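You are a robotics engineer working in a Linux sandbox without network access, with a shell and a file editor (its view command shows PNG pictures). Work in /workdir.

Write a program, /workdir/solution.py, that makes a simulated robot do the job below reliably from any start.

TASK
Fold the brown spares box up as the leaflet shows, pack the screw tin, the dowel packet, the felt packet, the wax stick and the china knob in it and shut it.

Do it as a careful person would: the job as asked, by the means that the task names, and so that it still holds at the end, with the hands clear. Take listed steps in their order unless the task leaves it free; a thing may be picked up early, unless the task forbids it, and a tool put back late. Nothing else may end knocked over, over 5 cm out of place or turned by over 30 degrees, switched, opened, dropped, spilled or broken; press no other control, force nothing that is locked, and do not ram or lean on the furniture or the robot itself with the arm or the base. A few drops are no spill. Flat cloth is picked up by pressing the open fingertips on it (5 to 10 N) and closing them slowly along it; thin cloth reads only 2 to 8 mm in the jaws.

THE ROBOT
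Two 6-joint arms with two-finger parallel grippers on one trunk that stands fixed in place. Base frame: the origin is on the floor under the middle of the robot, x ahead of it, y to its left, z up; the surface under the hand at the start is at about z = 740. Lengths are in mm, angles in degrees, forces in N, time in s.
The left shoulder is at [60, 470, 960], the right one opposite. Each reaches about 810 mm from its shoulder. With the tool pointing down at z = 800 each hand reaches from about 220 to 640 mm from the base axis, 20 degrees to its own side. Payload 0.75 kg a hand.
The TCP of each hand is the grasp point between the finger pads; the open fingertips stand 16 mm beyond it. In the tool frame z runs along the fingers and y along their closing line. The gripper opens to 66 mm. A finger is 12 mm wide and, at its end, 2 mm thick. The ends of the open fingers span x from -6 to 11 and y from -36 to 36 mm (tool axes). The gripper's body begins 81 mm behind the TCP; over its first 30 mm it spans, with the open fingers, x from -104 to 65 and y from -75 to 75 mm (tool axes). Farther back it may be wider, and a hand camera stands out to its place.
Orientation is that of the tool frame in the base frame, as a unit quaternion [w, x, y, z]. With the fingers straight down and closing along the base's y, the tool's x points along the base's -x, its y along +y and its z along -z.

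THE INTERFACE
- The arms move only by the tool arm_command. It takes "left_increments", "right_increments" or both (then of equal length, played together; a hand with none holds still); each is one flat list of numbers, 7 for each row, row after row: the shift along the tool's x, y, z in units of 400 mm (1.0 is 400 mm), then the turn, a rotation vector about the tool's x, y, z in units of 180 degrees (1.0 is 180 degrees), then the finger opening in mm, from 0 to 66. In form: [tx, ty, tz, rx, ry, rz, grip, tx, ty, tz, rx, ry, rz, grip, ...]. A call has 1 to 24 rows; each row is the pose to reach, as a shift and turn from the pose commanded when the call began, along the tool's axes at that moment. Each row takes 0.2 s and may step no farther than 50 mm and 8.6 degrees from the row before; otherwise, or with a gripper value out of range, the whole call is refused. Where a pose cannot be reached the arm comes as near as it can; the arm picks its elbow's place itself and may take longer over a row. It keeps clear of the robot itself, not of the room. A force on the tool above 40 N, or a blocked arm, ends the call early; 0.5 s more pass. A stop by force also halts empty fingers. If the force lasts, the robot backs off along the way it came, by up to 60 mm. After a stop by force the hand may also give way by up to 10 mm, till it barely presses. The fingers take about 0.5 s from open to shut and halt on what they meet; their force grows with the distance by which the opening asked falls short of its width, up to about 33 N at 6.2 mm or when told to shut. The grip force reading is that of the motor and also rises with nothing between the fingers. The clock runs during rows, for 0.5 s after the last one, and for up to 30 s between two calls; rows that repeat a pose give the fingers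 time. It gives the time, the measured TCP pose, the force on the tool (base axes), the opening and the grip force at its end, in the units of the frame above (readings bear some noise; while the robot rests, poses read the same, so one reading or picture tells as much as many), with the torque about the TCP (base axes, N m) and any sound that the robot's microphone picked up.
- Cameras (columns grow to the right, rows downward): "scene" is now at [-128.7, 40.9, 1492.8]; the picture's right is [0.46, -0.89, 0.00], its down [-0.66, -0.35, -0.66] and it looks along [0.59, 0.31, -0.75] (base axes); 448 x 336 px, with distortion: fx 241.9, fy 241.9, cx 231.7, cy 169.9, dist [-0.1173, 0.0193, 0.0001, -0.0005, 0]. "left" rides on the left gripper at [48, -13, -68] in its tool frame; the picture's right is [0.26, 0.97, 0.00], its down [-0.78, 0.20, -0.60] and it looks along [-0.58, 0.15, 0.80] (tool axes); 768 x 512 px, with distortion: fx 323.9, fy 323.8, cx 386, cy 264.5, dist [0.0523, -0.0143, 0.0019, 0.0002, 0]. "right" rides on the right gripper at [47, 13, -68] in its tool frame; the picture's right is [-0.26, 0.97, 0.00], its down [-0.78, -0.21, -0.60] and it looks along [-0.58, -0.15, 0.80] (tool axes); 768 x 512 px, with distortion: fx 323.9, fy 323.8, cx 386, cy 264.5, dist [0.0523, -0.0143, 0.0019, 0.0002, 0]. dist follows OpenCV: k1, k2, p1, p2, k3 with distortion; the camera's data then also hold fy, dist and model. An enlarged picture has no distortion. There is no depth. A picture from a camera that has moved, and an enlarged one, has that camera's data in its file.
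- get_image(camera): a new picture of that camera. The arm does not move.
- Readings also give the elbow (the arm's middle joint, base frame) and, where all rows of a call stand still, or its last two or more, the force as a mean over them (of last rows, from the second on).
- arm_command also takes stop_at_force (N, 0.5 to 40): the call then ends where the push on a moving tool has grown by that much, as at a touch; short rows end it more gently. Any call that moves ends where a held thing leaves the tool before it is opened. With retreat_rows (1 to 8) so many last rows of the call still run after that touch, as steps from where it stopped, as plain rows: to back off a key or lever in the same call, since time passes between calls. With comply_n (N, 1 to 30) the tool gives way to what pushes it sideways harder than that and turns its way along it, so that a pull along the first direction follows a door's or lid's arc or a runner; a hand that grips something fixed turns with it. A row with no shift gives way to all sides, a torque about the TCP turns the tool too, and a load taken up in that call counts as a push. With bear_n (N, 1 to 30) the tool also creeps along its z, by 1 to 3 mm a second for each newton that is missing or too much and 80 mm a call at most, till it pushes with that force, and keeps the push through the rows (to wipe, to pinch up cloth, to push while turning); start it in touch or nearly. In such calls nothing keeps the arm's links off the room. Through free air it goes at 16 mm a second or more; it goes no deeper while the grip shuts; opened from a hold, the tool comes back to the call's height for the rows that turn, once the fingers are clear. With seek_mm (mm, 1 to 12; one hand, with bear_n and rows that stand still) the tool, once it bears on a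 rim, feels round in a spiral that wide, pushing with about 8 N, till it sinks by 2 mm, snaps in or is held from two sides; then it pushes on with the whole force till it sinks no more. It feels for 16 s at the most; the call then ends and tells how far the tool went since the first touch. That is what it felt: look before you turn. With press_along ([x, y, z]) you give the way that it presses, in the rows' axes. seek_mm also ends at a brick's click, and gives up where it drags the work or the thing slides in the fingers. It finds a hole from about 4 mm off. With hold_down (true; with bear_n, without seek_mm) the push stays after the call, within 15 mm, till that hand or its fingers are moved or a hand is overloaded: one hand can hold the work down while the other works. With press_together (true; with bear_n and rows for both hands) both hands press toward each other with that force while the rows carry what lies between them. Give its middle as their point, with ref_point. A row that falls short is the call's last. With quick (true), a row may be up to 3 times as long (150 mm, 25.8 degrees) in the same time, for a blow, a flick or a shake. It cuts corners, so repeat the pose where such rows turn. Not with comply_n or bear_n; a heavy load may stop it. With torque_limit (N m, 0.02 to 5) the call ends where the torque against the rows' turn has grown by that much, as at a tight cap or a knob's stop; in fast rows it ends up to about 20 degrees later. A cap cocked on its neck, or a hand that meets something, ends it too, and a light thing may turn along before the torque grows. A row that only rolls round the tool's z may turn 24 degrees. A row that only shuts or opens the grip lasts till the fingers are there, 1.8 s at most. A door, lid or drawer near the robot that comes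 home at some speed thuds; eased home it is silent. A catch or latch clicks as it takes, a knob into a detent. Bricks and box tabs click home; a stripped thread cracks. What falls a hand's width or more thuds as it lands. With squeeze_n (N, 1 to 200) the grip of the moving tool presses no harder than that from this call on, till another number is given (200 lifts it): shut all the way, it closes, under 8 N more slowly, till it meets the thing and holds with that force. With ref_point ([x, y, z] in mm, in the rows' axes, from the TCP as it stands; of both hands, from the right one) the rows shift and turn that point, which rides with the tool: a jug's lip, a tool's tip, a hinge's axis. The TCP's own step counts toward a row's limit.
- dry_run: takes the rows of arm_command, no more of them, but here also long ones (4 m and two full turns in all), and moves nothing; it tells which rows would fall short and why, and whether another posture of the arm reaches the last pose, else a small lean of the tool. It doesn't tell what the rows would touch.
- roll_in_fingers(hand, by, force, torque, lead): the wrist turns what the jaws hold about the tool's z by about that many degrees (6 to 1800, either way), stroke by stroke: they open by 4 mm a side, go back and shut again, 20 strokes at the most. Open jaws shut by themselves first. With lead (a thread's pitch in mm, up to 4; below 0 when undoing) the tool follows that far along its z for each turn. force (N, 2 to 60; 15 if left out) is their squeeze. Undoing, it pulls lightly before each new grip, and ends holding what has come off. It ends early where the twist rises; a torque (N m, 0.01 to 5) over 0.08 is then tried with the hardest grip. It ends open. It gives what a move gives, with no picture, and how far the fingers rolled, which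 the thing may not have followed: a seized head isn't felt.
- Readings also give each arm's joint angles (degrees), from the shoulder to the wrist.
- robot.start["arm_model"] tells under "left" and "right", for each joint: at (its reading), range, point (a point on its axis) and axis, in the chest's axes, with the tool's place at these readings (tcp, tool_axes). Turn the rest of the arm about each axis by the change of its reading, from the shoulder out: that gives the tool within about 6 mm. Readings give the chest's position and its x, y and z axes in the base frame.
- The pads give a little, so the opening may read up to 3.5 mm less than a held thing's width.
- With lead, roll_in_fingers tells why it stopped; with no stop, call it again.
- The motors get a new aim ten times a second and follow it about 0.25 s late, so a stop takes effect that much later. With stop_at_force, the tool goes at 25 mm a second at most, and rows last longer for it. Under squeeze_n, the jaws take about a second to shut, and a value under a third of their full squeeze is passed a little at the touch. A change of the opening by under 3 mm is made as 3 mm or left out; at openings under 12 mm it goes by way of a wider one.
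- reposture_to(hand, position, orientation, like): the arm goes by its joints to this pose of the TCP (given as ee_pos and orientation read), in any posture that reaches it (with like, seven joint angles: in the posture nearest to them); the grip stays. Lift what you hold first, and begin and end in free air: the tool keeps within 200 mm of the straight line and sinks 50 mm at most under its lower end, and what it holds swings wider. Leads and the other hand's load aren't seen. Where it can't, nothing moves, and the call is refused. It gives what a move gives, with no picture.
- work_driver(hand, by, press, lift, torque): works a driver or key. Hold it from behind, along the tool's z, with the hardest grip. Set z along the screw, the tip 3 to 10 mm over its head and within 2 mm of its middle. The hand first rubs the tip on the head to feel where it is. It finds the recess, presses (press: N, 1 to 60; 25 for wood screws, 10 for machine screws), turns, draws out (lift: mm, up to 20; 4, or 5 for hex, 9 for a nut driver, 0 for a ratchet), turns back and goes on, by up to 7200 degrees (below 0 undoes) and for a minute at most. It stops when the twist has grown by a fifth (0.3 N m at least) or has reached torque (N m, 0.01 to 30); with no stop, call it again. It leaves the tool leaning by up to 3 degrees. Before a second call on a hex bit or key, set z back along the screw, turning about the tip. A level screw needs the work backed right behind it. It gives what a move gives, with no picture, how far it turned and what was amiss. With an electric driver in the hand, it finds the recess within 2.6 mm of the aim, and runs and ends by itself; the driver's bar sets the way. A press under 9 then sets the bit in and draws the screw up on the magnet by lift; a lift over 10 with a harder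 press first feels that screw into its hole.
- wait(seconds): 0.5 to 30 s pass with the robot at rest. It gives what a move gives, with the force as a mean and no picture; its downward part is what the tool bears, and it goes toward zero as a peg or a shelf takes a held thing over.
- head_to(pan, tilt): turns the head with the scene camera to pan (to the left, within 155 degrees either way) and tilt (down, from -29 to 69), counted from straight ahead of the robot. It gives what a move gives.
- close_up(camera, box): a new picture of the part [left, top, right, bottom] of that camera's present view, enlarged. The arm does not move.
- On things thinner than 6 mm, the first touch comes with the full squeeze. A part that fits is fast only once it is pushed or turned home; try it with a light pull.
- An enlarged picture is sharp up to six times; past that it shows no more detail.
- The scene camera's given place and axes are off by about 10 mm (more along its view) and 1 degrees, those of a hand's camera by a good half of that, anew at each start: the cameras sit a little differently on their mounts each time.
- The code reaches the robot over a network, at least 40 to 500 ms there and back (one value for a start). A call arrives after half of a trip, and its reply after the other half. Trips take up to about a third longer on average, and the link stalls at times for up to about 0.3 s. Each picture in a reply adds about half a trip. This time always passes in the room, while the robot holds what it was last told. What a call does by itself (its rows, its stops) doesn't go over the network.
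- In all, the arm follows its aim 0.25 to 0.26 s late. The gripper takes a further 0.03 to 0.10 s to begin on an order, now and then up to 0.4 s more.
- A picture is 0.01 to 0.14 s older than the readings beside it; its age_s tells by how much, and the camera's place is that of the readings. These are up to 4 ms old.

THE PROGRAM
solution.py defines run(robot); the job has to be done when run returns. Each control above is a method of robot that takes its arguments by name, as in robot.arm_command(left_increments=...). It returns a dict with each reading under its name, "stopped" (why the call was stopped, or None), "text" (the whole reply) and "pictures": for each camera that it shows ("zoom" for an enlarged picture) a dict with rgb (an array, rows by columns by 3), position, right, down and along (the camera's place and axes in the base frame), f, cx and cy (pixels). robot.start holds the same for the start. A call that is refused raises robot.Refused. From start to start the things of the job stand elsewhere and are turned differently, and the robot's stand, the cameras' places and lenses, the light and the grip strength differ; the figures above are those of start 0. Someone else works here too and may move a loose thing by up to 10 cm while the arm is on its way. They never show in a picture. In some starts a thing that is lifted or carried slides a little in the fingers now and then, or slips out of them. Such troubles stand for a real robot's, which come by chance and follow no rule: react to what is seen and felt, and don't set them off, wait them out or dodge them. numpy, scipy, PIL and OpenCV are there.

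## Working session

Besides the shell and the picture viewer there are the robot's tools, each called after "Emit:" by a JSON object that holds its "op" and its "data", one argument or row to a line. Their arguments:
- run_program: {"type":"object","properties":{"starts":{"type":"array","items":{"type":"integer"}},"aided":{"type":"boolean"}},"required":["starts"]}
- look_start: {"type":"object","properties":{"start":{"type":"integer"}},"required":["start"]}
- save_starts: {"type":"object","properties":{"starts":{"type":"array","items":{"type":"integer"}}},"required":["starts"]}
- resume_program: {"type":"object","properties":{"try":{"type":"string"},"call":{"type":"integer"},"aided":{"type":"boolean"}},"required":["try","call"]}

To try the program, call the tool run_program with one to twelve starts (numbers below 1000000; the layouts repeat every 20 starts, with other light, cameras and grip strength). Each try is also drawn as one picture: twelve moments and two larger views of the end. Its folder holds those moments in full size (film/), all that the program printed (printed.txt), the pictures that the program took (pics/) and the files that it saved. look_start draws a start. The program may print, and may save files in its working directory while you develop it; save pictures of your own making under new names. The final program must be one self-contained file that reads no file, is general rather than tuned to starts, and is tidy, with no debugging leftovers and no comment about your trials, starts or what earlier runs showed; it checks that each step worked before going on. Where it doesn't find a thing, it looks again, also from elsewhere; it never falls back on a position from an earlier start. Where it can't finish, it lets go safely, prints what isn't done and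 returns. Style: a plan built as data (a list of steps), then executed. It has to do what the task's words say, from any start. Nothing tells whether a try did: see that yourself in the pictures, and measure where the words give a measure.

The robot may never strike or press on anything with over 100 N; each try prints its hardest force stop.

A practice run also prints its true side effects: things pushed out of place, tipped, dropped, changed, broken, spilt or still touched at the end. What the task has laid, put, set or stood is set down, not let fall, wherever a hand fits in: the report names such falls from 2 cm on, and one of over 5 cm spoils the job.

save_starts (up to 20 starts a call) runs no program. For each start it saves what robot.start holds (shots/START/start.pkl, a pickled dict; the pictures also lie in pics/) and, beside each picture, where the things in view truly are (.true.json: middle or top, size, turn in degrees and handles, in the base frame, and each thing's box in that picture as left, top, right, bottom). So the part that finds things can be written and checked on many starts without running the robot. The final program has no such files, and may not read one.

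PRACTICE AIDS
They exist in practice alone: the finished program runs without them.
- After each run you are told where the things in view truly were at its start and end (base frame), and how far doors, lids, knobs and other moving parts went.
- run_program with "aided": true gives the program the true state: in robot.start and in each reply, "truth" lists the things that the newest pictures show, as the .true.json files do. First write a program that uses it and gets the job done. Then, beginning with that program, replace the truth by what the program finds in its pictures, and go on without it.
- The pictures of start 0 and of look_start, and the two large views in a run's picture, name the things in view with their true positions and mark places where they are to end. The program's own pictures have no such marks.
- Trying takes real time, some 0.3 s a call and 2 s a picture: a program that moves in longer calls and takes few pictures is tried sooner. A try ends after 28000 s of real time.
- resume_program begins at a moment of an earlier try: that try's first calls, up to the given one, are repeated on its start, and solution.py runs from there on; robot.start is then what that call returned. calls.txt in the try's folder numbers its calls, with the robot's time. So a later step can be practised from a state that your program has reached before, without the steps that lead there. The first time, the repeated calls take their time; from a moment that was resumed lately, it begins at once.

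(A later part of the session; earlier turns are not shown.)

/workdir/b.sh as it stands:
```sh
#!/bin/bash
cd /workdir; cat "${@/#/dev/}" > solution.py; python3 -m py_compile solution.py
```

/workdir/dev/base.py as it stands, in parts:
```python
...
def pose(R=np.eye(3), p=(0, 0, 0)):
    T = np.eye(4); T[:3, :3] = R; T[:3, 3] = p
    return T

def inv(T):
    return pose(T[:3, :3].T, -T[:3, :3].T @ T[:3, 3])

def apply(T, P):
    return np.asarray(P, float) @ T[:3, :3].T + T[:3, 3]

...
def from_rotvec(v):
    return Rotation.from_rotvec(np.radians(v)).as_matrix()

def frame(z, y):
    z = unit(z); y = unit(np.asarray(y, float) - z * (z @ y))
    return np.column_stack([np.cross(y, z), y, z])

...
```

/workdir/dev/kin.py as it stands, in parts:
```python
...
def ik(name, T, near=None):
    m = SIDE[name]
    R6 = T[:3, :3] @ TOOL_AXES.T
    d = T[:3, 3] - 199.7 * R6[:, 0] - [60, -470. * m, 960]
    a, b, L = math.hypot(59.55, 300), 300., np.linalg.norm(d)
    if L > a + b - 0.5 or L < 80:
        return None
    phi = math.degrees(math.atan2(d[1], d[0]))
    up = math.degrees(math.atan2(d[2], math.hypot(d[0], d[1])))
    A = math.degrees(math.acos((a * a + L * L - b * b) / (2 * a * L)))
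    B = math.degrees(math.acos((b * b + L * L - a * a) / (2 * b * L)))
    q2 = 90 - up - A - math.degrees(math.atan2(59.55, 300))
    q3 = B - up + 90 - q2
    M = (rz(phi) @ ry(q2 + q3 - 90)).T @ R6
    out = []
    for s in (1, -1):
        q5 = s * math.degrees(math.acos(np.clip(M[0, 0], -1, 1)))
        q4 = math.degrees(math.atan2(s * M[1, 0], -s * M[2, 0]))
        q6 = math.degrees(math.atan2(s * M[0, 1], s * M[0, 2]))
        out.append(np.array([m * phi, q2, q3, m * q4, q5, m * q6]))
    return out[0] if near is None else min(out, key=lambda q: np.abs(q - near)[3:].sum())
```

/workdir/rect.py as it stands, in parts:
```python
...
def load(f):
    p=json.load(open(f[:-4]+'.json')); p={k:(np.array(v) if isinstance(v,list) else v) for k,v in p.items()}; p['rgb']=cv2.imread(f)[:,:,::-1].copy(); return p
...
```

Emit:
{"op": "run_program", "data": {
  "starts": [13,1,2],
  "aided": true
}}

```text
start 13: the program crashed; ended at 19 s after 14 calls; force stops 0; side effects: none; picture: runs/006_start13/film.png
truly, at the start (base frame, mm): brown spares box middle [463.0, 362.0, 741.0], turned 0.0 degrees; screw tin middle [513.0, -65.0, 753.0], turned 176.0 degrees; brown spares box inside top [463.0, 364.0, 743.0], turned 0.0 degrees; dowel packet middle [495.0, 29.0, 753.0], turned -178.0 degrees; felt packet middle [429.0, -57.0, 752.0], turned 168.0 degrees; wax stick middle [379.0, 37.0, 752.0], turned 171.0 degrees; china knob middle [351.0, -53.0, 756.0], turned 176.0 degrees; brown spares box left front ear middle [340.0, 253.0, 741.0], turned to -0.0 degrees (shut 90.0, open 0.0); brown spares box left side middle [339.0, 361.0, 741.0], turned to 0.0 degrees (shut 90.0, open 0.0); brown spares box front wall middle [464.0, 253.0,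 741.0], turned to -0.0 degrees (shut 90.0, open 0.0); brown spares box left back ear middle [339.0, 469.0, 741.0], turned to 0.0 degrees (shut 90.0, open 0.0); brown spares box wall top middle [464.0, 222.0, 741.0], turned to -0.0 degrees (shut 90.0, open 0.0); brown spares box inner wall middle [465.0, 191.0, 741.0], turned to -0.0 degrees (shut 90.0, open 0.0); brown spares box back wall middle [463.0, 471.0, 741.0], turned to -0.0 degrees (shut 90.0, open 0.0); flat grey tray middle [434.0, -13.0, 745.0], turned 176.0 degrees; brown spares box right front ear middle [588.0, 255.0, 741.0], turned to -0.0 degrees (shut 90.0, open 0.0)
truly, at the end (base frame, mm): brown spares box middle [463.0, 362.0, 741.0], turned 0.0 degrees; screw tin middle [513.0, -65.0, 753.0], turned 176.0 degrees; brown spares box inside top [463.0, 364.0, 743.0], turned 0.0 degrees; dowel packet middle [495.0, 29.0, 753.0], turned -178.0 degrees; felt packet middle [429.0, -57.0, 752.0], turned 168.0 degrees; wax stick middle [379.0, 37.0, 752.0], turned 171.0 degrees; china knob middle [351.0, -53.0, 756.0], turned 176.0 degrees; brown spares box left side middle [339.0, 361.0, 741.0], turned to 0.0 degrees (shut 90.0, open 0.0); brown spares box left back ear middle [339.0, 469.0, 741.0], turned to 0.0 degrees (shut 90.0, open 0.0); brown spares box back wall middle [463.0, 471.0, 741.0], turned to -0.0 degrees (shut 90.0, open 0.0); brown spares box left front ear middle [340.0, 253.0, 741.0], turned to -0.0 degrees (shut 90.0, open 0.0); brown spares box front wall middle [464.0, 253.0, 741.0], turned to -0.0 degrees (shut 90.0, open 0.0); brown spares box left lid wing middle [349.0, 578.0, 741.0], turned to 0.0 degrees (shut 90.0, open 0.0); brown spares box lid middle [462.0, 575.0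, 741.0], turned to 0.0 degrees (shut 90.0, open 0.0); brown spares box wall top middle [464.0, 222.0, 741.0], turned to -0.0 degrees (shut 90.0, open 0.0); brown spares box right side middle [588.0, 363.0, 741.0], turned to 0.0 degrees (shut 90.0, open 0.0)
truly, parts that move: brown spares box left front ear turns from 90 (shut) to 0 (open) degrees: -0 at the start, -0 to -0 on the way, -0 at the end; brown spares box left side turns from 90 (shut) to 0 (open) degrees: 0 at the start, 0 to 0 on the way, 0 at the end; brown spares box front wall turns from 90 (shut) to 0 (open) degrees: -0 at the start, -0 to -0 on the way, -0 at the end; brown spares box left back ear turns from 90 (shut) to 0 (open) degrees: 0 at the start, 0 to 0 on the way, 0 at the end; brown spares box wall top turns from 90 (shut) to 0 (open) degrees: -0 at the start, -0 to -0 on the way, -0 at the end; brown spares box inner wall turns from 90 (shut) to 0 (open) degrees: -0 at the start, -0 to -0 on the way, -0 at the end; brown spares box back wall turns from 90 (shut) to 0 (open) degrees: -0 at the start, -0 to -0 on the way, -0 at the end; brown spares box right front ear turns from 90 (shut) to 0 (open) degrees: -0 at the start, -0 to -0 on the way, -0 at the end
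Traceback (most recent call last):
  File "solution.py", line 144, in run
    R.repost(pose(ry(20)@frame(-Z,Y),(420,0,900)))
    ~~~~~~~~^^^^^^^^^^^^^^^^^^^^^^^^^^^^^^^^^^^^^^
  File "solution.py", line 61, in repost
    r = s.robot.reposture_to(hand=s.name, position=[float(a) for a in T[:3, 3]], orientation=matrix_quat(T[:3, :3]), **kw)
Refused: it found no way there; nothing moved

start 1: the program crashed; ended at 17 s after 14 calls; force stops 0; side effects: none; picture: runs/006_start1/film.png
truly, at the start (base frame, mm): brown spares box middle [451.0, 396.0, 741.0], turned 6.0 degrees; screw tin middle [453.0, 96.0, 753.0], turned -96.0 degrees; brown spares box inside top [451.0, 397.0, 743.0], turned 6.0 degrees; dowel packet middle [359.0, 80.0, 753.0], turned -90.0 degrees; felt packet middle [442.0, 12.0, 752.0], turned -104.0 degrees; wax stick middle [347.0, -35.0, 752.0], turned -101.0 degrees; china knob middle [437.0, -66.0, 756.0], turned -96.0 degrees; flat grey tray middle [399.0, 18.0, 745.0], turned -96.0 degrees; brown spares box inner wall middle [469.0, 226.0, 741.0], turned to -0.0 degrees (shut 90.0, open 0.0); brown spares box left front ear middle [339.0, 276.0, 741.0], turned to -0.0 degrees (shut 90.0, open 0.0); brown spares box wall top middle [466.0, 256.0, 741.0], turned to -0.0 degrees (shut 90.0, open 0.0); brown spares box left side middle [328.0, 383.0, 741.0], turned to 0.0 degrees (shut 90.0, open 0.0); brown spares box front wall middle [463.0, 287.0, 741.0], turned to -0.0 degrees (shut 90.0, open 0.0); brown spares box left back ear middle [317.0, 490.0, 741.0], turned to 0.0 degrees (shut 90.0, open 0.0)
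truly, at the end (base frame, mm): brown spares box middle [451.0, 396.0, 741.0], turned 6.0 degrees; screw tin middle [453.0, 96.0, 753.0], turned -96.0 degrees; brown spares box inside top [451.0, 397.0, 743.0], turned 6.0 degrees; dowel packet middle [359.0, 80.0, 753.0], turned -90.0 degrees; felt packet middle [442.0, 12.0, 752.0], turned -104.0 degrees; wax stick middle [347.0, -35.0, 752.0], turned -101.0 degrees; china knob middle [437.0, -66.0, 756.0], turned -96.0 degrees; brown spares box left side middle [328.0, 383.0, 741.0], turned to 0.0 degrees (shut 90.0, open 0.0); brown spares box back wall middle [440.0, 504.0, 741.0], turned to -0.0 degrees (shut 90.0, open 0.0); brown spares box left back ear middle [317.0, 490.0, 741.0], turned to 0.0 degrees (shut 90.0, open 0.0); brown spares box front wall middle [463.0, 287.0, 741.0], turned to -0.0 degrees (shut 90.0, open 0.0); brown spares box left front ear middle [339.0, 276.0, 741.0], turned to -0.0 degrees (shut 90.0, open 0.0); brown spares box wall top middle [466.0, 256.0, 741.0], turned to -0.0 degrees (shut 90.0, open 0.0); brown spares box right side middle [575.0, 408.0, 741.0], turned to 0.0 degrees (shut 90.0, open 0.0); brown spares box inner wall middle [469.0, 226.0, 741.0], turned to -0.0 degrees (shut 90.0, open 0.0); brown spares box right back ear middle [564.0, 515.0, 741.0], turned to 0.0 degrees (shut 90.0, open 0.0)
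truly, parts that move: brown spares box inner wall turns from 90 (shut) to 0 (open) degrees: -0 at the start, -0 to -0 on the way, -0 at the end; brown spares box left front ear turns from 90 (shut) to 0 (open) degrees: -0 at the start, -0 to -0 on the way, -0 at the end; brown spares box wall top turns from 90 (shut) to 0 (open) degrees: -0 at the start, -0 to -0 on the way, -0 at the end; brown spares box left side turns from 90 (shut) to 0 (open) degrees: 0 at the start, 0 to 0 on the way, 0 at the end; brown spares box front wall turns from 90 (shut) to 0 (open) degrees: -0 at the start, -0 to -0 on the way, -0 at the end; brown spares box left back ear turns from 90 (shut) to 0 (open) degrees: 0 at the start, 0 to 0 on the way, 0 at the end; brown spares box back wall turns from 90 (shut) to 0 (open) degrees: -0 at the start, -0 to -0 on the way, -0 at the end; brown spares box right side turns from 90 (shut) to 0 (open) degrees: 0 at the start, 0 to 0 on the way, 0 at the end
Traceback (most recent call last):
  File "solution.py", line 144, in run
    R.repost(pose(ry(20)@frame(-Z,Y),(420,0,900)))
    ~~~~~~~~^^^^^^^^^^^^^^^^^^^^^^^^^^^^^^^^^^^^^^
  File "solution.py", line 61, in repost
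    r = s.robot.reposture_to(hand=s.name, position=[float(a) for a in T[:3, 3]], orientation=matrix_quat(T[:3, :3]), **kw)
Refused: it found no way there; nothing moved

start 2: the program crashed; ended at 15 s after 14 calls; force stops 0; side effects: none; picture: runs/006_start2/film.png
truly, at the start (base frame, mm): brown spares box middle [432.0, 387.0, 741.0], turned -5.0 degrees; screw tin middle [475.0, -79.0, 753.0], turned 132.0 degrees; brown spares box inside top [432.0, 389.0, 743.0], turned -5.0 degrees; dowel packet middle [527.0, 1.0, 753.0], turned 138.0 degrees; felt packet middle [420.0, -14.0, 752.0], turned 124.0 degrees; wax stick middle [450.0, 88.0, 752.0], turned 127.0 degrees; china knob middle [366.0, 43.0, 756.0], turned 132.0 degrees; brown spares box left front ear middle [299.0, 290.0, 741.0], turned to -0.0 degrees (shut 90.0, open 0.0); brown spares box front wall middle [423.0, 278.0, 741.0], turned to -0.0 degrees (shut 90.0, open 0.0); brown spares box left side middle [308.0, 397.0, 741.0], turned to 0.0 degrees (shut 90.0, open 0.0); brown spares box wall top middle [420.0, 248.0, 741.0], turned to -0.0 degrees (shut 90.0, open 0.0); brown spares box inner wall middle [418.0, 217.0, 741.0], turned to -0.0 degrees (shut 90.0, open 0.0); flat grey tray middle [454.0, 14.0, 745.0], turned 132.0 degrees; brown spares box left back ear middle [317.0, 504.0, 741.0], turned to 0.0 degrees (shut 90.0, open 0.0); brown spares box back wall middle [441.0, 496.0, 741.0], turned to -0.0 degrees (shut 90.0, open 0.0); brown spares box right front ear middle [547.0, 270.0, 741.0], turned to -0.0 degrees (shut 90.0, open 0.0)
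truly, at the end (base frame, mm): brown spares box middle [432.0, 387.0, 741.0], turned -5.0 degrees; screw tin middle [475.0, -79.0, 753.0], turned 132.0 degrees; brown spares box inside top [432.0, 389.0, 743.0], turned -5.0 degrees; dowel packet middle [527.0, 1.0, 753.0], turned 138.0 degrees; felt packet middle [420.0, -14.0, 752.0], turned 124.0 degrees; wax stick middle [450.0, 88.0, 752.0], turned 127.0 degrees; china knob middle [366.0, 43.0, 756.0], turned 132.0 degrees; brown spares box left side middle [308.0, 397.0, 741.0], turned to 0.0 degrees (shut 90.0, open 0.0); brown spares box back wall middle [441.0, 496.0, 741.0], turned to -0.0 degrees (shut 90.0, open 0.0); brown spares box front wall middle [423.0, 278.0, 741.0], turned to -0.0 degrees (shut 90.0, open 0.0); brown spares box left back ear middle [317.0, 504.0, 741.0], turned to 0.0 degrees (shut 90.0, open 0.0); brown spares box left front ear middle [299.0, 290.0, 741.0], turned to -0.0 degrees (shut 90.0, open 0.0); brown spares box wall top middle [420.0, 248.0, 741.0], turned to -0.0 degrees (shut 90.0, open 0.0); brown spares box right side middle [555.0, 377.0, 741.0], turned to 0.0 degrees (shut 90.0, open 0.0); brown spares box right back ear middle [564.0, 485.0, 741.0], turned to 0.0 degrees (shut 90.0, open 0.0); brown spares box inner wall middle [418.0, 217.0, 741.0], turned to -0.0 degrees (shut 90.0, open 0.0)
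truly, parts that move: brown spares box left front ear turns from 90 (shut) to 0 (open) degrees: -0 at the start, -0 to -0 on the way, -0 at the end; brown spares box front wall turns from 90 (shut) to 0 (open) degrees: -0 at the start, -0 to -0 on the way, -0 at the end; brown spares box left side turns from 90 (shut) to 0 (open) degrees: 0 at the start, 0 to 0 on the way, 0 at the end; brown spares box wall top turns from 90 (shut) to 0 (open) degrees: -0 at the start, -0 to -0 on the way, -0 at the end; brown spares box inner wall turns from 90 (shut) to 0 (open) degrees: -0 at the start, -0 to -0 on the way, -0 at the end; brown spares box left back ear turns from 90 (shut) to 0 (open) degrees: 0 at the start, 0 to 0 on the way, 0 at the end; brown spares box back wall turns from 90 (shut) to 0 (open) degrees: -0 at the start, -0 to -0 on the way, -0 at the end; brown spares box right front ear turns from 90 (shut) to 0 (open) degrees: -0 at the start, -0 to -0 on the way, -0 at the end
Traceback (most recent call last):
  File "solution.py", line 144, in run
    R.repost(pose(ry(20)@frame(-Z,Y),(420,0,900)))
    ~~~~~~~~^^^^^^^^^^^^^^^^^^^^^^^^^^^^^^^^^^^^^^
  File "solution.py", line 61, in repost
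    r = s.robot.reposture_to(hand=s.name, position=[float(a) for a in T[:3, 3]], orientation=matrix_quat(T[:3, :3]), **kw)
Refused: it found no way there; nothing moved
```

```bash
ls /workdir/runs/ /workdir/runs/006*
```

```text
/workdir/runs/:
002_start0
003_start13
004_start13
005_start13
006_start1
006_start13
006_start2

/workdir/runs/006_start1:
calls.txt
film
film.png
pics
printed.txt
solution.py

/workdir/runs/006_start13:
calls.txt
film
film.png
pics
printed.txt
solution.py

/workdir/runs/006_start2:
calls.txt
film
film.png
pics
printed.txt
solution.py
```

```bash
cd /workdir; sed -i 's/R.repost(pose(ry(20)@frame(-Z,Y),(420,0,900)))/R.repost(pose(frame(-Z,Y),(330,-60,900)))/' dev/e1.py; sed -i 's/a + b - 0.5/a + b - 0.01/' dev/kin.py; ./b.sh base.py kin.py e1.py; python3 -c "
exec(open('solution.py').read())
print(ik('right',pose(frame(-Z,Y),(330,-60,900))))"
```

```text
[56.633634   30.64123343 76.42884534  0.         72.92992122 56.633634  ]
```

Emit:
{"op": "run_program", "data": {
  "starts": [13,1,2],
  "aided": true
}}

```text
start 13: the program ran to its end; ended at 132 s after 93 calls; force stops 0; side effects: none; picture: runs/007_start13/film.png
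truly, at the start (base frame, mm): brown spares box middle [463.0, 362.0, 741.0], turned 0.0 degrees; screw tin middle [513.0, -65.0, 753.0], turned 176.0 degrees; brown spares box inside top [463.0, 364.0, 743.0], turned 0.0 degrees; dowel packet middle [495.0, 29.0, 753.0], turned -178.0 degrees; felt packet middle [429.0, -57.0, 752.0], turned 168.0 degrees; wax stick middle [379.0, 37.0, 752.0], turned 171.0 degrees; china knob middle [351.0, -53.0, 756.0], turned 176.0 degrees; brown spares box left front ear middle [340.0, 253.0, 741.0], turned to -0.0 degrees (shut 90.0, open 0.0); brown spares box left side middle [339.0, 361.0, 741.0], turned to 0.0 degrees (shut 90.0, open 0.0); brown spares box front wall middle [464.0, 253.0, 741.0], turned to -0.0 degrees (shut 90.0, open 0.0); brown spares box left back ear middle [339.0, 469.0, 741.0], turned to 0.0 degrees (shut 90.0, open 0.0); brown spares box wall top middle [464.0, 222.0, 741.0], turned to -0.0 degrees (shut 90.0, open 0.0); brown spares box inner wall middle [465.0, 191.0, 741.0], turned to -0.0 degrees (shut 90.0, open 0.0); brown spares box back wall middle [463.0, 471.0, 741.0], turned to -0.0 degrees (shut 90.0, open 0.0); flat grey tray middle [434.0, -13.0, 745.0], turned 176.0 degrees; brown spares box right front ear middle [588.0, 255.0, 741.0], turned to -0.0 degrees (shut 90.0, open 0.0)
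truly, at the end (base frame, mm): brown spares box middle [463.0, 362.0, 741.0], turned 0.0 degrees; screw tin middle [513.0, -65.0, 753.0], turned 176.0 degrees; brown spares box inside top [463.0, 364.0, 743.0], turned 0.0 degrees; dowel packet middle [495.0, 29.0, 753.0], turned -178.0 degrees; felt packet middle [429.0, -57.0, 752.0], turned 168.0 degrees; wax stick middle [379.0, 37.0, 752.0], turned 171.0 degrees; china knob middle [351.0, -53.0, 756.0], turned 176.0 degrees; brown spares box lid middle [462.0, 575.0, 741.0], turned to 0.0 degrees (shut 90.0, open 0.0); brown spares box back wall middle [463.0, 471.0, 741.0], turned to -0.0 degrees (shut 90.0, open 0.0); brown spares box right lid wing middle [575.0, 579.0, 741.0], turned to 0.0 degrees (shut 90.0, open 0.0); brown spares box right back ear middle [587.0, 470.0, 741.0], turned to 0.0 degrees (shut 90.0, open 0.0); brown spares box left lid wing middle [349.0, 578.0, 741.0], turned to 0.0 degrees (shut 90.0, open 0.0); brown spares box left back ear middle [339.0, 469.0, 741.0], turned to 0.0 degrees (shut 90.0, open 0.0); brown spares box lid flap middle [461.0, 675.0, 741.0], turned to 0.0 degrees (shut 90.0, open 0.0); brown spares box right side middle [588.0, 363.0, 741.0], turned to 0.0 degrees (shut 90.0, open 0.0); brown spares box left side middle [339.0, 361.0, 741.0], turned to 0.0 degrees (shut 90.0, open 0.0)
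truly, parts that move: brown spares box left front ear turns from 90 (shut) to 0 (open) degrees: -0 at the start, -0 to -0 on the way, -0 at the end; brown spares box left side turns from 90 (shut) to 0 (open) degrees: 0 at the start, 0 to 0 on the way, 0 at the end; brown spares box front wall turns from 90 (shut) to 0 (open) degrees: -0 at the start, -0 to -0 on the way, -0 at the end; brown spares box left back ear turns from 90 (shut) to 0 (open) degrees: 0 at the start, 0 to 0 on the way, 0 at the end; brown spares box wall top turns from 90 (shut) to 0 (open) degrees: -0 at the start, -0 to -0 on the way, -0 at the end; brown spares box inner wall turns from 90 (shut) to 0 (open) degrees: -0 at the start, -0 to -0 on the way, -0 at the end; brown spares box back wall turns from 90 (shut) to 0 (open) degrees: -0 at the start, -0 to -0 on the way, -0 at the end; brown spares box right front ear turns from 90 (shut) to 0 (open) degrees: -0 at the start, -0 to -0 on the way, -0 at the end

start 1: the program ran to its end; ended at 125 s after 93 calls; force stops 0; side effects: none; picture: runs/007_start1/film.png
truly, at the start (base frame, mm): brown spares box middle [451.0, 396.0, 741.0], turned 6.0 degrees; screw tin middle [453.0, 96.0, 753.0], turned -96.0 degrees; brown spares box inside top [451.0, 397.0, 743.0], turned 6.0 degrees; dowel packet middle [359.0, 80.0, 753.0], turned -90.0 degrees; felt packet middle [442.0, 12.0, 752.0], turned -104.0 degrees; wax stick middle [347.0, -35.0, 752.0], turned -101.0 degrees; china knob middle [437.0, -66.0, 756.0], turned -96.0 degrees; flat grey tray middle [399.0, 18.0, 745.0], turned -96.0 degrees; brown spares box inner wall middle [469.0, 226.0, 741.0], turned to -0.0 degrees (shut 90.0, open 0.0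); brown spares box left front ear middle [339.0, 276.0, 741.0], turned to -0.0 degrees (shut 90.0, open 0.0); brown spares box wall top middle [466.0, 256.0, 741.0], turned to -0.0 degrees (shut 90.0, open 0.0); brown spares box left side middle [328.0, 383.0, 741.0], turned to 0.0 degrees (shut 90.0, open 0.0); brown spares box front wall middle [463.0, 287.0, 741.0], turned to -0.0 degrees (shut 90.0, open 0.0); brown spares box left back ear middle [317.0, 490.0, 741.0], turned to 0.0 degrees (shut 90.0, open 0.0)
truly, at the end (base frame, mm): brown spares box middle [451.0, 396.0, 741.0], turned 6.0 degrees; screw tin middle [453.0, 96.0, 753.0], turned -96.0 degrees; brown spares box inside top [451.0, 397.0, 743.0], turned 6.0 degrees; dowel packet middle [359.0, 80.0, 753.0], turned -90.0 degrees; felt packet middle [442.0, 12.0, 752.0], turned -104.0 degrees; wax stick middle [347.0, -35.0, 752.0], turned -101.0 degrees; china knob middle [437.0, -66.0, 756.0], turned -96.0 degrees; brown spares box back wall middle [440.0, 504.0, 741.0], turned to -0.0 degrees (shut 90.0, open 0.0); brown spares box left back ear middle [317.0, 490.0, 741.0], turned to 0.0 degrees (shut 90.0, open 0.0); brown spares box lid middle [429.0, 608.0, 741.0], turned to 0.0 degrees (shut 90.0, open 0.0); brown spares box left lid wing middle [316.0, 599.0, 741.0], turned to 0.0 degrees (shut 90.0, open 0.0); brown spares box left side middle [328.0, 383.0, 741.0], turned to 0.0 degrees (shut 90.0, open 0.0); brown spares box right back ear middle [564.0, 515.0, 741.0], turned to 0.0 degrees (shut 90.0, open 0.0); brown spares box right lid wing middle [541.0, 623.0, 741.0], turned to 0.0 degrees (shut 90.0, open 0.0); brown spares box lid flap middle [419.0, 707.0, 741.0], turned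 to 0.0 degrees (shut 90.0, open 0.0); brown spares box right side middle [575.0, 408.0, 741.0], turned to 0.0 degrees (shut 90.0, open 0.0)
truly, parts that move: brown spares box inner wall turns from 90 (shut) to 0 (open) degrees: -0 at the start, -0 to -0 on the way, -0 at the end; brown spares box left front ear turns from 90 (shut) to 0 (open) degrees: -0 at the start, -0 to -0 on the way, -0 at the end; brown spares box wall top turns from 90 (shut) to 0 (open) degrees: -0 at the start, -0 to -0 on the way, -0 at the end; brown spares box left side turns from 90 (shut) to 0 (open) degrees: 0 at the start, 0 to 0 on the way, 0 at the end; brown spares box front wall turns from 90 (shut) to 0 (open) degrees: -0 at the start, -0 to -0 on the way, -0 at the end; brown spares box left back ear turns from 90 (shut) to 0 (open) degrees: 0 at the start, 0 to 0 on the way, 0 at the end; brown spares box back wall turns from 90 (shut) to 0 (open) degrees: -0 at the start, -0 to -0 on the way, -0 at the end; brown spares box right side turns from 90 (shut) to 0 (open) degrees: 0 at the start, 0 to 0 on the way, 0 at the end

start 2: the program ran to its end; ended at 107 s after 93 calls; force stops 0; side effects: none; picture: runs/007_start2/film.png
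truly, at the start (base frame, mm): brown spares box middle [432.0, 387.0, 741.0], turned -5.0 degrees; screw tin middle [475.0, -79.0, 753.0], turned 132.0 degrees; brown spares box inside top [432.0, 389.0, 743.0], turned -5.0 degrees; dowel packet middle [527.0, 1.0, 753.0], turned 138.0 degrees; felt packet middle [420.0, -14.0, 752.0], turned 124.0 degrees; wax stick middle [450.0, 88.0, 752.0], turned 127.0 degrees; china knob middle [366.0, 43.0, 756.0], turned 132.0 degrees; brown spares box left front ear middle [299.0, 290.0, 741.0], turned to -0.0 degrees (shut 90.0, open 0.0); brown spares box front wall middle [423.0, 278.0, 741.0], turned to -0.0 degrees (shut 90.0, open 0.0); brown spares box left side middle [308.0, 397.0, 741.0], turned to 0.0 degrees (shut 90.0, open 0.0); brown spares box wall top middle [420.0, 248.0, 741.0], turned to -0.0 degrees (shut 90.0, open 0.0); brown spares box inner wall middle [418.0, 217.0, 741.0], turned to -0.0 degrees (shut 90.0, open 0.0); flat grey tray middle [454.0, 14.0, 745.0], turned 132.0 degrees; brown spares box left back ear middle [317.0, 504.0, 741.0], turned to 0.0 degrees (shut 90.0, open 0.0); brown spares box back wall middle [441.0, 496.0, 741.0], turned to -0.0 degrees (shut 90.0, open 0.0); brown spares box right front ear middle [547.0, 270.0, 741.0], turned to -0.0 degrees (shut 90.0, open 0.0)
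truly, at the end (base frame, mm): brown spares box middle [432.0, 387.0, 741.0], turned -5.0 degrees; screw tin middle [475.0, -79.0, 753.0], turned 132.0 degrees; brown spares box inside top [432.0, 389.0, 743.0], turned -5.0 degrees; dowel packet middle [527.0, 1.0, 753.0], turned 138.0 degrees; felt packet middle [420.0, -14.0, 752.0], turned 124.0 degrees; wax stick middle [450.0, 88.0, 752.0], turned 127.0 degrees; china knob middle [366.0, 43.0, 756.0], turned 132.0 degrees; brown spares box back wall middle [441.0, 496.0, 741.0], turned to -0.0 degrees (shut 90.0, open 0.0); brown spares box lid middle [449.0, 600.0, 741.0], turned to 0.0 degrees (shut 90.0, open 0.0); brown spares box left back ear middle [317.0, 504.0, 741.0], turned to 0.0 degrees (shut 90.0, open 0.0); brown spares box left lid wing middle [336.0, 612.0, 741.0], turned to 0.0 degrees (shut 90.0, open 0.0); brown spares box right back ear middle [564.0, 485.0, 741.0], turned to 0.0 degrees (shut 90.0, open 0.0); brown spares box left side middle [308.0, 397.0, 741.0], turned to 0.0 degrees (shut 90.0, open 0.0); brown spares box right lid wing middle [562.0, 594.0, 741.0], turned to 0.0 degrees (shut 90.0, open 0.0); brown spares box lid flap middle [457.0, 699.0, 741.0], turned to 0.0 degrees (shut 90.0, open 0.0); brown spares box right side middle [555.0, 377.0, 741.0], turned to 0.0 degrees (shut 90.0, open 0.0)
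truly, parts that move: brown spares box left front ear turns from 90 (shut) to 0 (open) degrees: -0 at the start, -0 to -0 on the way, -0 at the end; brown spares box front wall turns from 90 (shut) to 0 (open) degrees: -0 at the start, -0 to -0 on the way, -0 at the end; brown spares box left side turns from 90 (shut) to 0 (open) degrees: 0 at the start, 0 to 0 on the way, 0 at the end; brown spares box wall top turns from 90 (shut) to 0 (open) degrees: -0 at the start, -0 to -0 on the way, -0 at the end; brown spares box inner wall turns from 90 (shut) to 0 (open) degrees: -0 at the start, -0 to -0 on the way, -0 at the end; brown spares box left back ear turns from 90 (shut) to 0 (open) degrees: 0 at the start, 0 to 0 on the way, 0 at the end; brown spares box back wall turns from 90 (shut) to 0 (open) degrees: -0 at the start, -0 to -0 on the way, -0 at the end; brown spares box right front ear turns from 90 (shut) to 0 (open) degrees: -0 at the start, -0 to -0 on the way, -0 at the end
```

```bash
ls /workdir/runs/007*/
```

```text
/workdir/runs/007_start1/:
calls.txt
film
film.png
log.pkl
pics
printed.txt
solution.py

/workdir/runs/007_start13/:
calls.txt
film
film.png
log.pkl
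pics
printed.txt
solution.py

/workdir/runs/007_start2/:
calls.txt
film
film.png
log.pkl
pics
printed.txt
solution.py
```

```bash
cd /workdir; cat > dev/vis.py <<'E'

from scipy.ndimage import map_coordinates, gaussian_filter1d

def nudge(x):
    return pose(from_rotvec(x[:3]), x[3:6])

class Picture:
    def __init__(s, p):
        s.rgb = p['rgb']; s.f, s.fy, s.cx, s.cy = p['f'], p.get('fy', p['f']), p['cx'], p['cy']
        s.dist = np.array(p.get('dist', np.zeros(5)), float)
        s.given = pose(frame(p['along'], p['down']), p['position'])
        s.h, s.w = s.rgb.shape[:2]
        s.log = np.log(cv2.GaussianBlur(s.rgb.astype(np.float32), (0, 0), 0.8) + 12)
    def project(s, P):
        z = np.maximum(P[..., 2], 1.0); x, y = P[..., 0] / z, P[..., 1] / z
        k1, k2, p1, p2 = s.dist[:4]; r = np.minimum(x * x + y * y, 2.6); k = 1 + k1 * r + k2 * r * r
        return np.stack([s.f * (x * k + 2 * p1 * x * y + p2 * (r + 2 * x * x)) + s.cx,
                         s.fy * (y * k + p1 * (r + 2 * y * y) + 2 * p2 * x * y) + s.cy], -1)
    def inside(s, uv, margin=3):
        return (uv[..., 0] > margin) & (uv[..., 0] < s.w - 1 - margin) & (uv[..., 1] > margin) & (uv[..., 1] < s.h - 1 - margin)
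    def sample(s, image, uv):
        uv = uv.astype(np.float32).reshape(len(uv), -1, 2)
        return cv2.remap(image, uv[..., 0] - PIXEL, uv[..., 1] - PIXEL, cv2.INTER_LINEAR, borderMode=cv2.BORDER_REPLICATE)

PIXEL = 0.0
MOUNT = {'left': pose(frame([-.577, .153, .802], [-.778, .205, -.597]), [47.4, -12.5, -68.4]),
         'right': pose(frame([-.577, -.153, .802], [-.778, -.205, -.597]), [47.4, 12.5, -68.4])}
FINGER = dict(xp=8.5, xm=-3.5, t=1.5, bp=0.33, bm=0.38, ao=0.41, ai=0.08, h=0.0)

def finger_corners(width, sign, back, F=FINGER):
    h = width / 2 + F['h']
    return np.array([[x, sign * y, 16 - d] for d in (0, back) for x, y in (
        (F['xp'] + F['bp'] * d, h + F['t'] + F['ao'] * d), (F['xp'] + F['bp'] * d, h + F['ai'] * d),
        (F['xm'] - F['bm'] * d, h + F['ai'] * d), (F['xm'] - F['bm'] * d, h + F['t'] + F['ao'] * d))])

def finger_outline(width, mount):
    """(sign, corner a, corner b, fraction) of points on the fingers' silhouettes."""
    out = []
    for sign in (-1, 1):
        P = apply(inv(mount), finger_corners(width, sign, 40)); xy = P[:, :2] / P[:, 2:]
        hull = cv2.convexHull(xy.astype(np.float32), returnPoints=False)[:, 0]
        for a, b in zip(hull, np.roll(hull, -1)):
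            if min(a, b) < 4:
                n = int(np.linalg.norm(xy[a] - xy[b]) * 324 / (3 if max(a, b) < 4 else 8))
                out += [(sign, a, b, f) for f in np.linspace(0, 1, n + 2)[1:-1]]
    return np.array(out)

def finger_points(width, outline, F=FINGER):
    C = np.array([finger_corners(width, -1, 40, F), finger_corners(width, 1, 40, F)])
    k = (outline[:, 0] > 0).astype(int); A, B = C[k, outline[:, 1].astype(int)], C[k, outline[:, 2].astype(int)]
    return A + (B - A) * outline[:, 3:], (B - A) / np.linalg.norm(B - A, axis=1)[:, None]

def finger_edges(pic, width, mount, reach, F=FINGER):
    outline = finger_outline(width, mount); P, D = finger_points(width, outline, F); I = inv(mount)
    uv = pic.project(apply(I, P)); t = pic.project(apply(I, P + 0.2 * D)) - uv
    n = np.stack([t[:, 1], -t[:, 0]], 1) / np.linalg.norm(t, axis=1)[:, None]
    steps = np.arange(-reach - 2, reach + 2.1, 0.5)
    line = np.exp(pic.sample(pic.log, uv[:, None] + n[:, None] * steps[:, None])).mean(2)
    slope = gaussian_filter1d(line, 2, axis=1, order=1) * 2
    inner = np.roll(line, 6, axis=1)
    slope = np.where(inner < 105, slope, 0)[:, 4:-4]; k = slope.argmax(1)
    ok = (slope.max(1) > 8) & pic.inside(uv, 8) & (k > 0) & (k < slope.shape[1] - 1)
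    i = np.flatnonzero(ok); a, b, c = slope[i, k[i] - 1], slope[i, k[i]], slope[i, k[i] + 1]
    offset = steps[4:-4][k[i]] + 0.25 * (a - c) / np.minimum(a - 2 * b + c, -1e-6)
    return outline[i], uv[i] + n[i] * offset[:, None], n[i]

def fit_mount(name, shots, F=FINGER):
    x = np.zeros(6); sigma = np.array([.6] * 3 + [4] * 3)
    for reach in (40, 25, 12, 6, 3):
        found = [finger_edges(pic, w, MOUNT[name] @ nudge(x), reach, F) for pic, w in shots]
        points = [finger_points(w, f[0], F)[0] for f, (_, w) in zip(found, shots)]
        def residual(x):
            I = inv(MOUNT[name] @ nudge(x))
            return np.concatenate([((pic.project(apply(I, P)) - uv) * n).sum(1) for (pic, _), P, (_, uv, n) in zip(shots, points, found)] + [x / sigma * 0.5])
        fit = least_squares(residual, x, loss='cauchy', f_scale=reach / 5); x = fit.x
    return MOUNT[name] @ nudge(x), x, fit.fun[:-6]
E
cat > lib.py <<'E'
import pickle,glob,json,os,sys
def use(*fs):
    g=sys._getframe(1).f_globals
    for f in fs: exec(compile(open('/workdir/dev/'+f).read(),f,'exec'),g)
    g['np'].set_printoptions(precision=2,suppress=True,linewidth=200)
E
cat > t2.py <<'E'
from lib import *; use('base.py','kin.py','vis.py')
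def pic(e): return Picture({**e['pic'],'rgb':cv2.imdecode(e['pic']['rgb'],1)})
sets=[]
for s in (13,1,2):
    log=pickle.load(open(f'runs/007_start{s}/log.pkl','rb'))
    for h,k in (('left',0),('right',6)):
        sets.append((h,[(pic(e),e['r'][h+'_grip_width']) for e in log[k:k+3]+log[k+5:k+6]])); print([e['r'][h+'_grip_width'] for e in log[k:k+6]])
for i in range(20):
    d=pickle.load(open(f'shots/{i}/start.pkl','rb'))
    sets.append(('left',[(Picture(d['pictures']['left']),66.)]))
F=dict(FINGER); keys=list(F)
for it in range(4):
    fits=[fit_mount(h,sh,F) for h,sh in sets]
    found=[[finger_edges(p,w,f[0],4,F) for p,w in sh] for f,(h,sh) in zip(fits,sets)]
    def res(v):
        G=dict(zip(keys,v[:8])); out=[]
        for j,((h,sh),fo) in enumerate(zip(sets,found)):
            x=v[8+6*j:14+6*j]; I=inv(MOUNT[h]@nudge(x))
            for (p,w),(o,uv,n) in zip(sh,fo): out.append(((p.project(apply(I,finger_points(w,o,G)[0]))-uv)*n).sum(1))
            out.append(x/np.array([.6]*3+[4]*3)*1.5)
        return np.concatenate(out)
    r=least_squares(res,np.concatenate([list(F.values())]+[f[1] for f in fits]),loss='soft_l1',f_scale=.5,x_scale='jac',max_nfev=12)
    F=dict(zip(keys,r.x[:8])); print({k:round(float(v),3) for k,v in F.items()},np.median(abs(r.fun)))
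xs=r.x[8:].reshape(-1,6); print(xs[:9]); print(xs.mean(0),xs.std(0))
ims=[]
for j in (0,3):
  h,sh=sets[j]
  for p,w in sh[:3]:
    im=p.rgb.copy(); M=MOUNT[h]@nudge(xs[j])
    for u in p.project(apply(inv(M),finger_points(w,finger_outline(w,M),F)[0])): cv2.circle(im,tuple(np.round(u).astype(int)),1,(255,0,0),-1)
    ims.append(im[120:400,150:620])
cv2.imwrite('v/m.png',np.vstack([np.hstack(ims[:3]),np.hstack(ims[3:])])[:,:,::-1])
E
time python3 t2.py
```

```text
Traceback (most recent call last):
  File "/workdir/t2.py", line 7, in <module>
    sets.append((h,[(pic(e),e['r'][h+'_grip_width']) for e in log[k:k+3]+log[k+5:k+6]])); print([e['r'][h+'_grip_width'] for e in log[k:k+6]])
                            ~~~~~~^^^^^^^^^^^^^^^^^
KeyError: 'left_grip_width'

real	0m0.841s
user	0m0.658s
sys	0m0.184s
```

View /workdir/v/m.png

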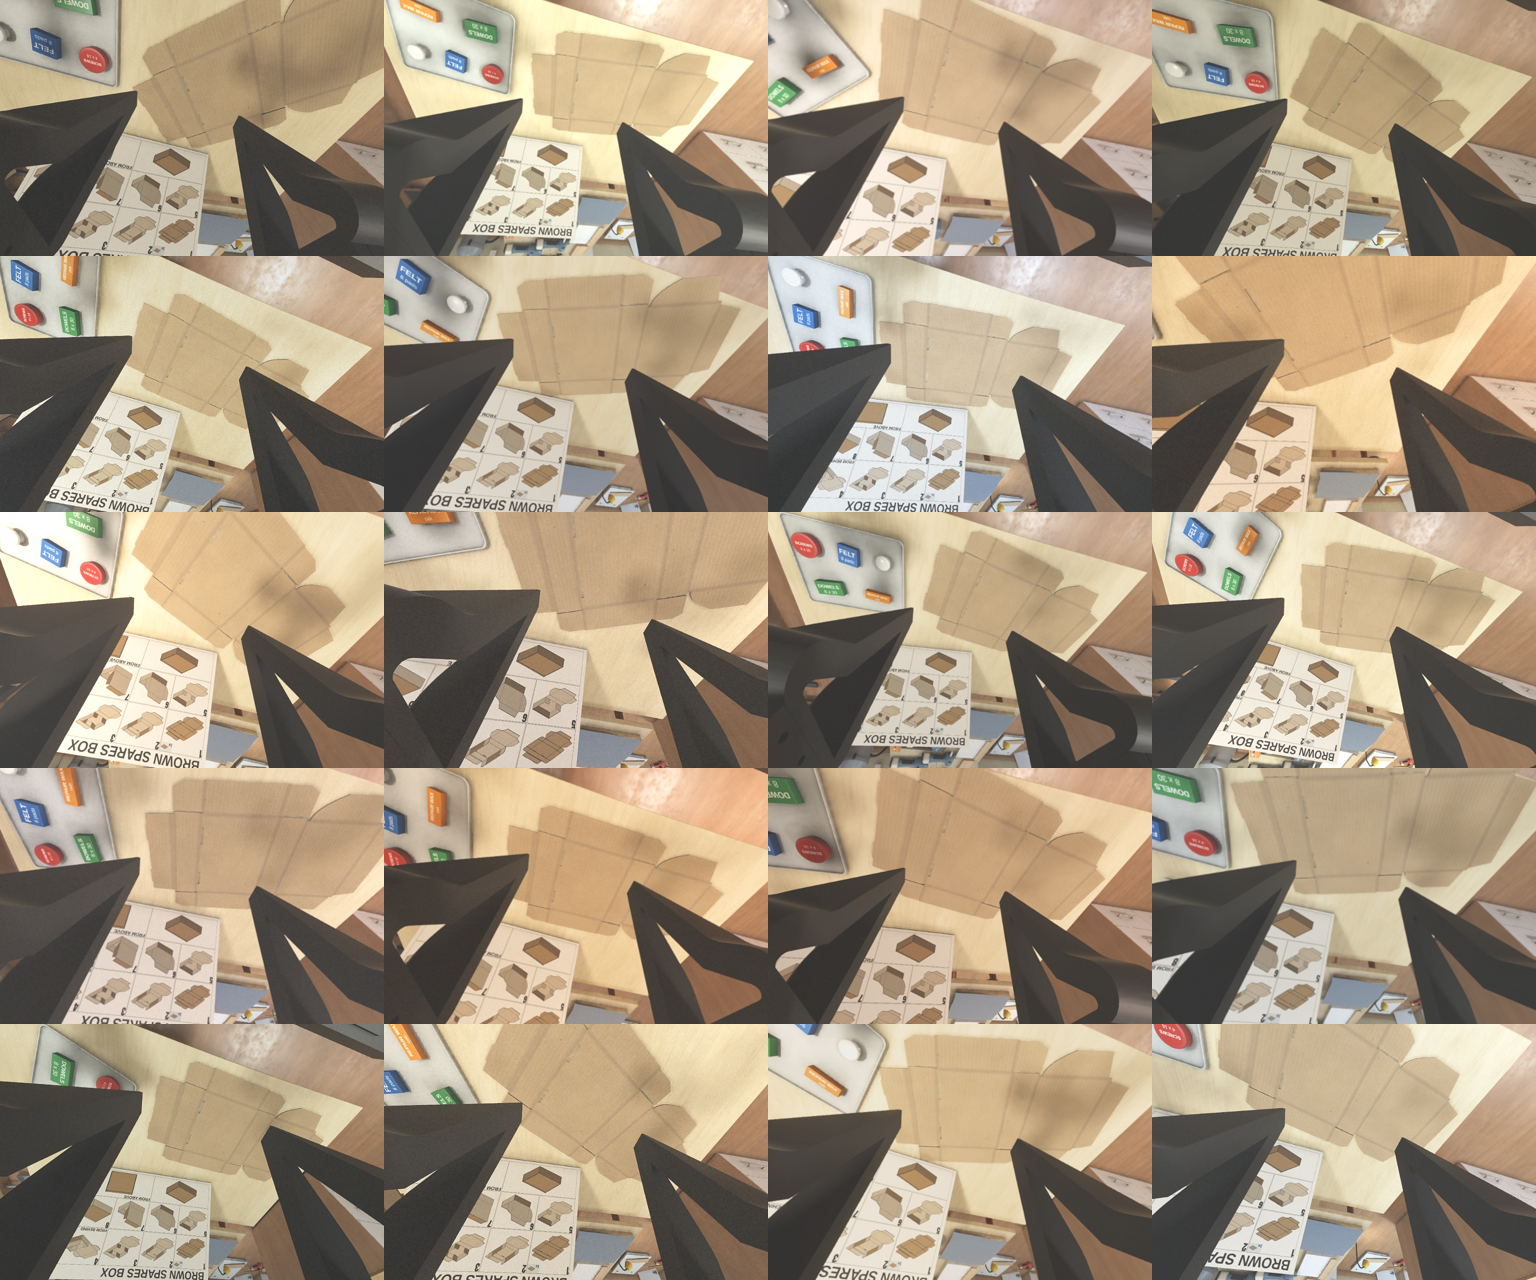

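```bash
cd /workdir; rm v/m.png; python3 - <<'E'
s=open('t2.py').read()
s=s.replace("""sets.append((h,[(pic(e),e['r'][h+'_grip_width']) for e in log[k:k+3]+log[k+5:k+6]])); print([e['r'][h+'_grip_width'] for e in log[k:k+6]])""","""sets.append((h,[(pic(e),w) for e,w in zip(log[k:k+3]+log[k+5:k+6],(66,45,25,66))]))""")
open('t2.py','w').write(s)
E
time python3 t2.py
```

```text
{'xp': 11.974, 'xm': 1.401, 't': 1.707, 'bp': 0.216, 'bm': 0.346, 'ao': 0.441, 'ai': 0.099, 'h': 0.02} 0.1703427415615179
{'xp': 12.289, 'xm': 2.239, 't': 1.64, 'bp': 0.204, 'bm': 0.352, 'ao': 0.441, 'ai': 0.098, 'h': 0.035} 0.10902666245143139
{'xp': 7.347, 'xm': -2.711, 't': 1.62, 'bp': 0.2, 'bm': 0.355, 'ao': 0.439, 'ai': 0.097, 'h': 0.046} 0.10665475103081686
{'xp': 6.976, 'xm': -3.08, 't': 1.626, 'bp': 0.199, 'bm': 0.356, 'ao': 0.44, 'ai': 0.098, 'h': 0.044} 0.1060319956114345
[[  0.07   0.22  -0.46  -2.84   3.29  -6.21]
 [ -0.05   0.06   0.06  -2.27   3.7    2.84]
 [  0.36   0.78   0.13   1.44  -1.97 -12.24]
 [ -0.51  -0.22  -0.49  -3.46   2.95   5.06]
 [  0.06   0.08  -0.65   4.73  -1.94 -12.27]
 [ -0.36  -0.23   0.19  -6.45  -1.43  17.74]
 [ -0.94   0.14  -0.11   3.    -0.08 -10.82]
 [  0.29   0.88   0.1    1.2   -2.14 -12.08]
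 [ -0.01   0.16  -0.67   4.53  -2.14 -11.91]]
[-0.91 -0.06 -0.54 -0.34 -0.6  -0.79] [4.36 1.28 2.25 3.4  6.49 9.31]
real	0m28.267s
user	0m33.430s
sys	0m0.470s
```

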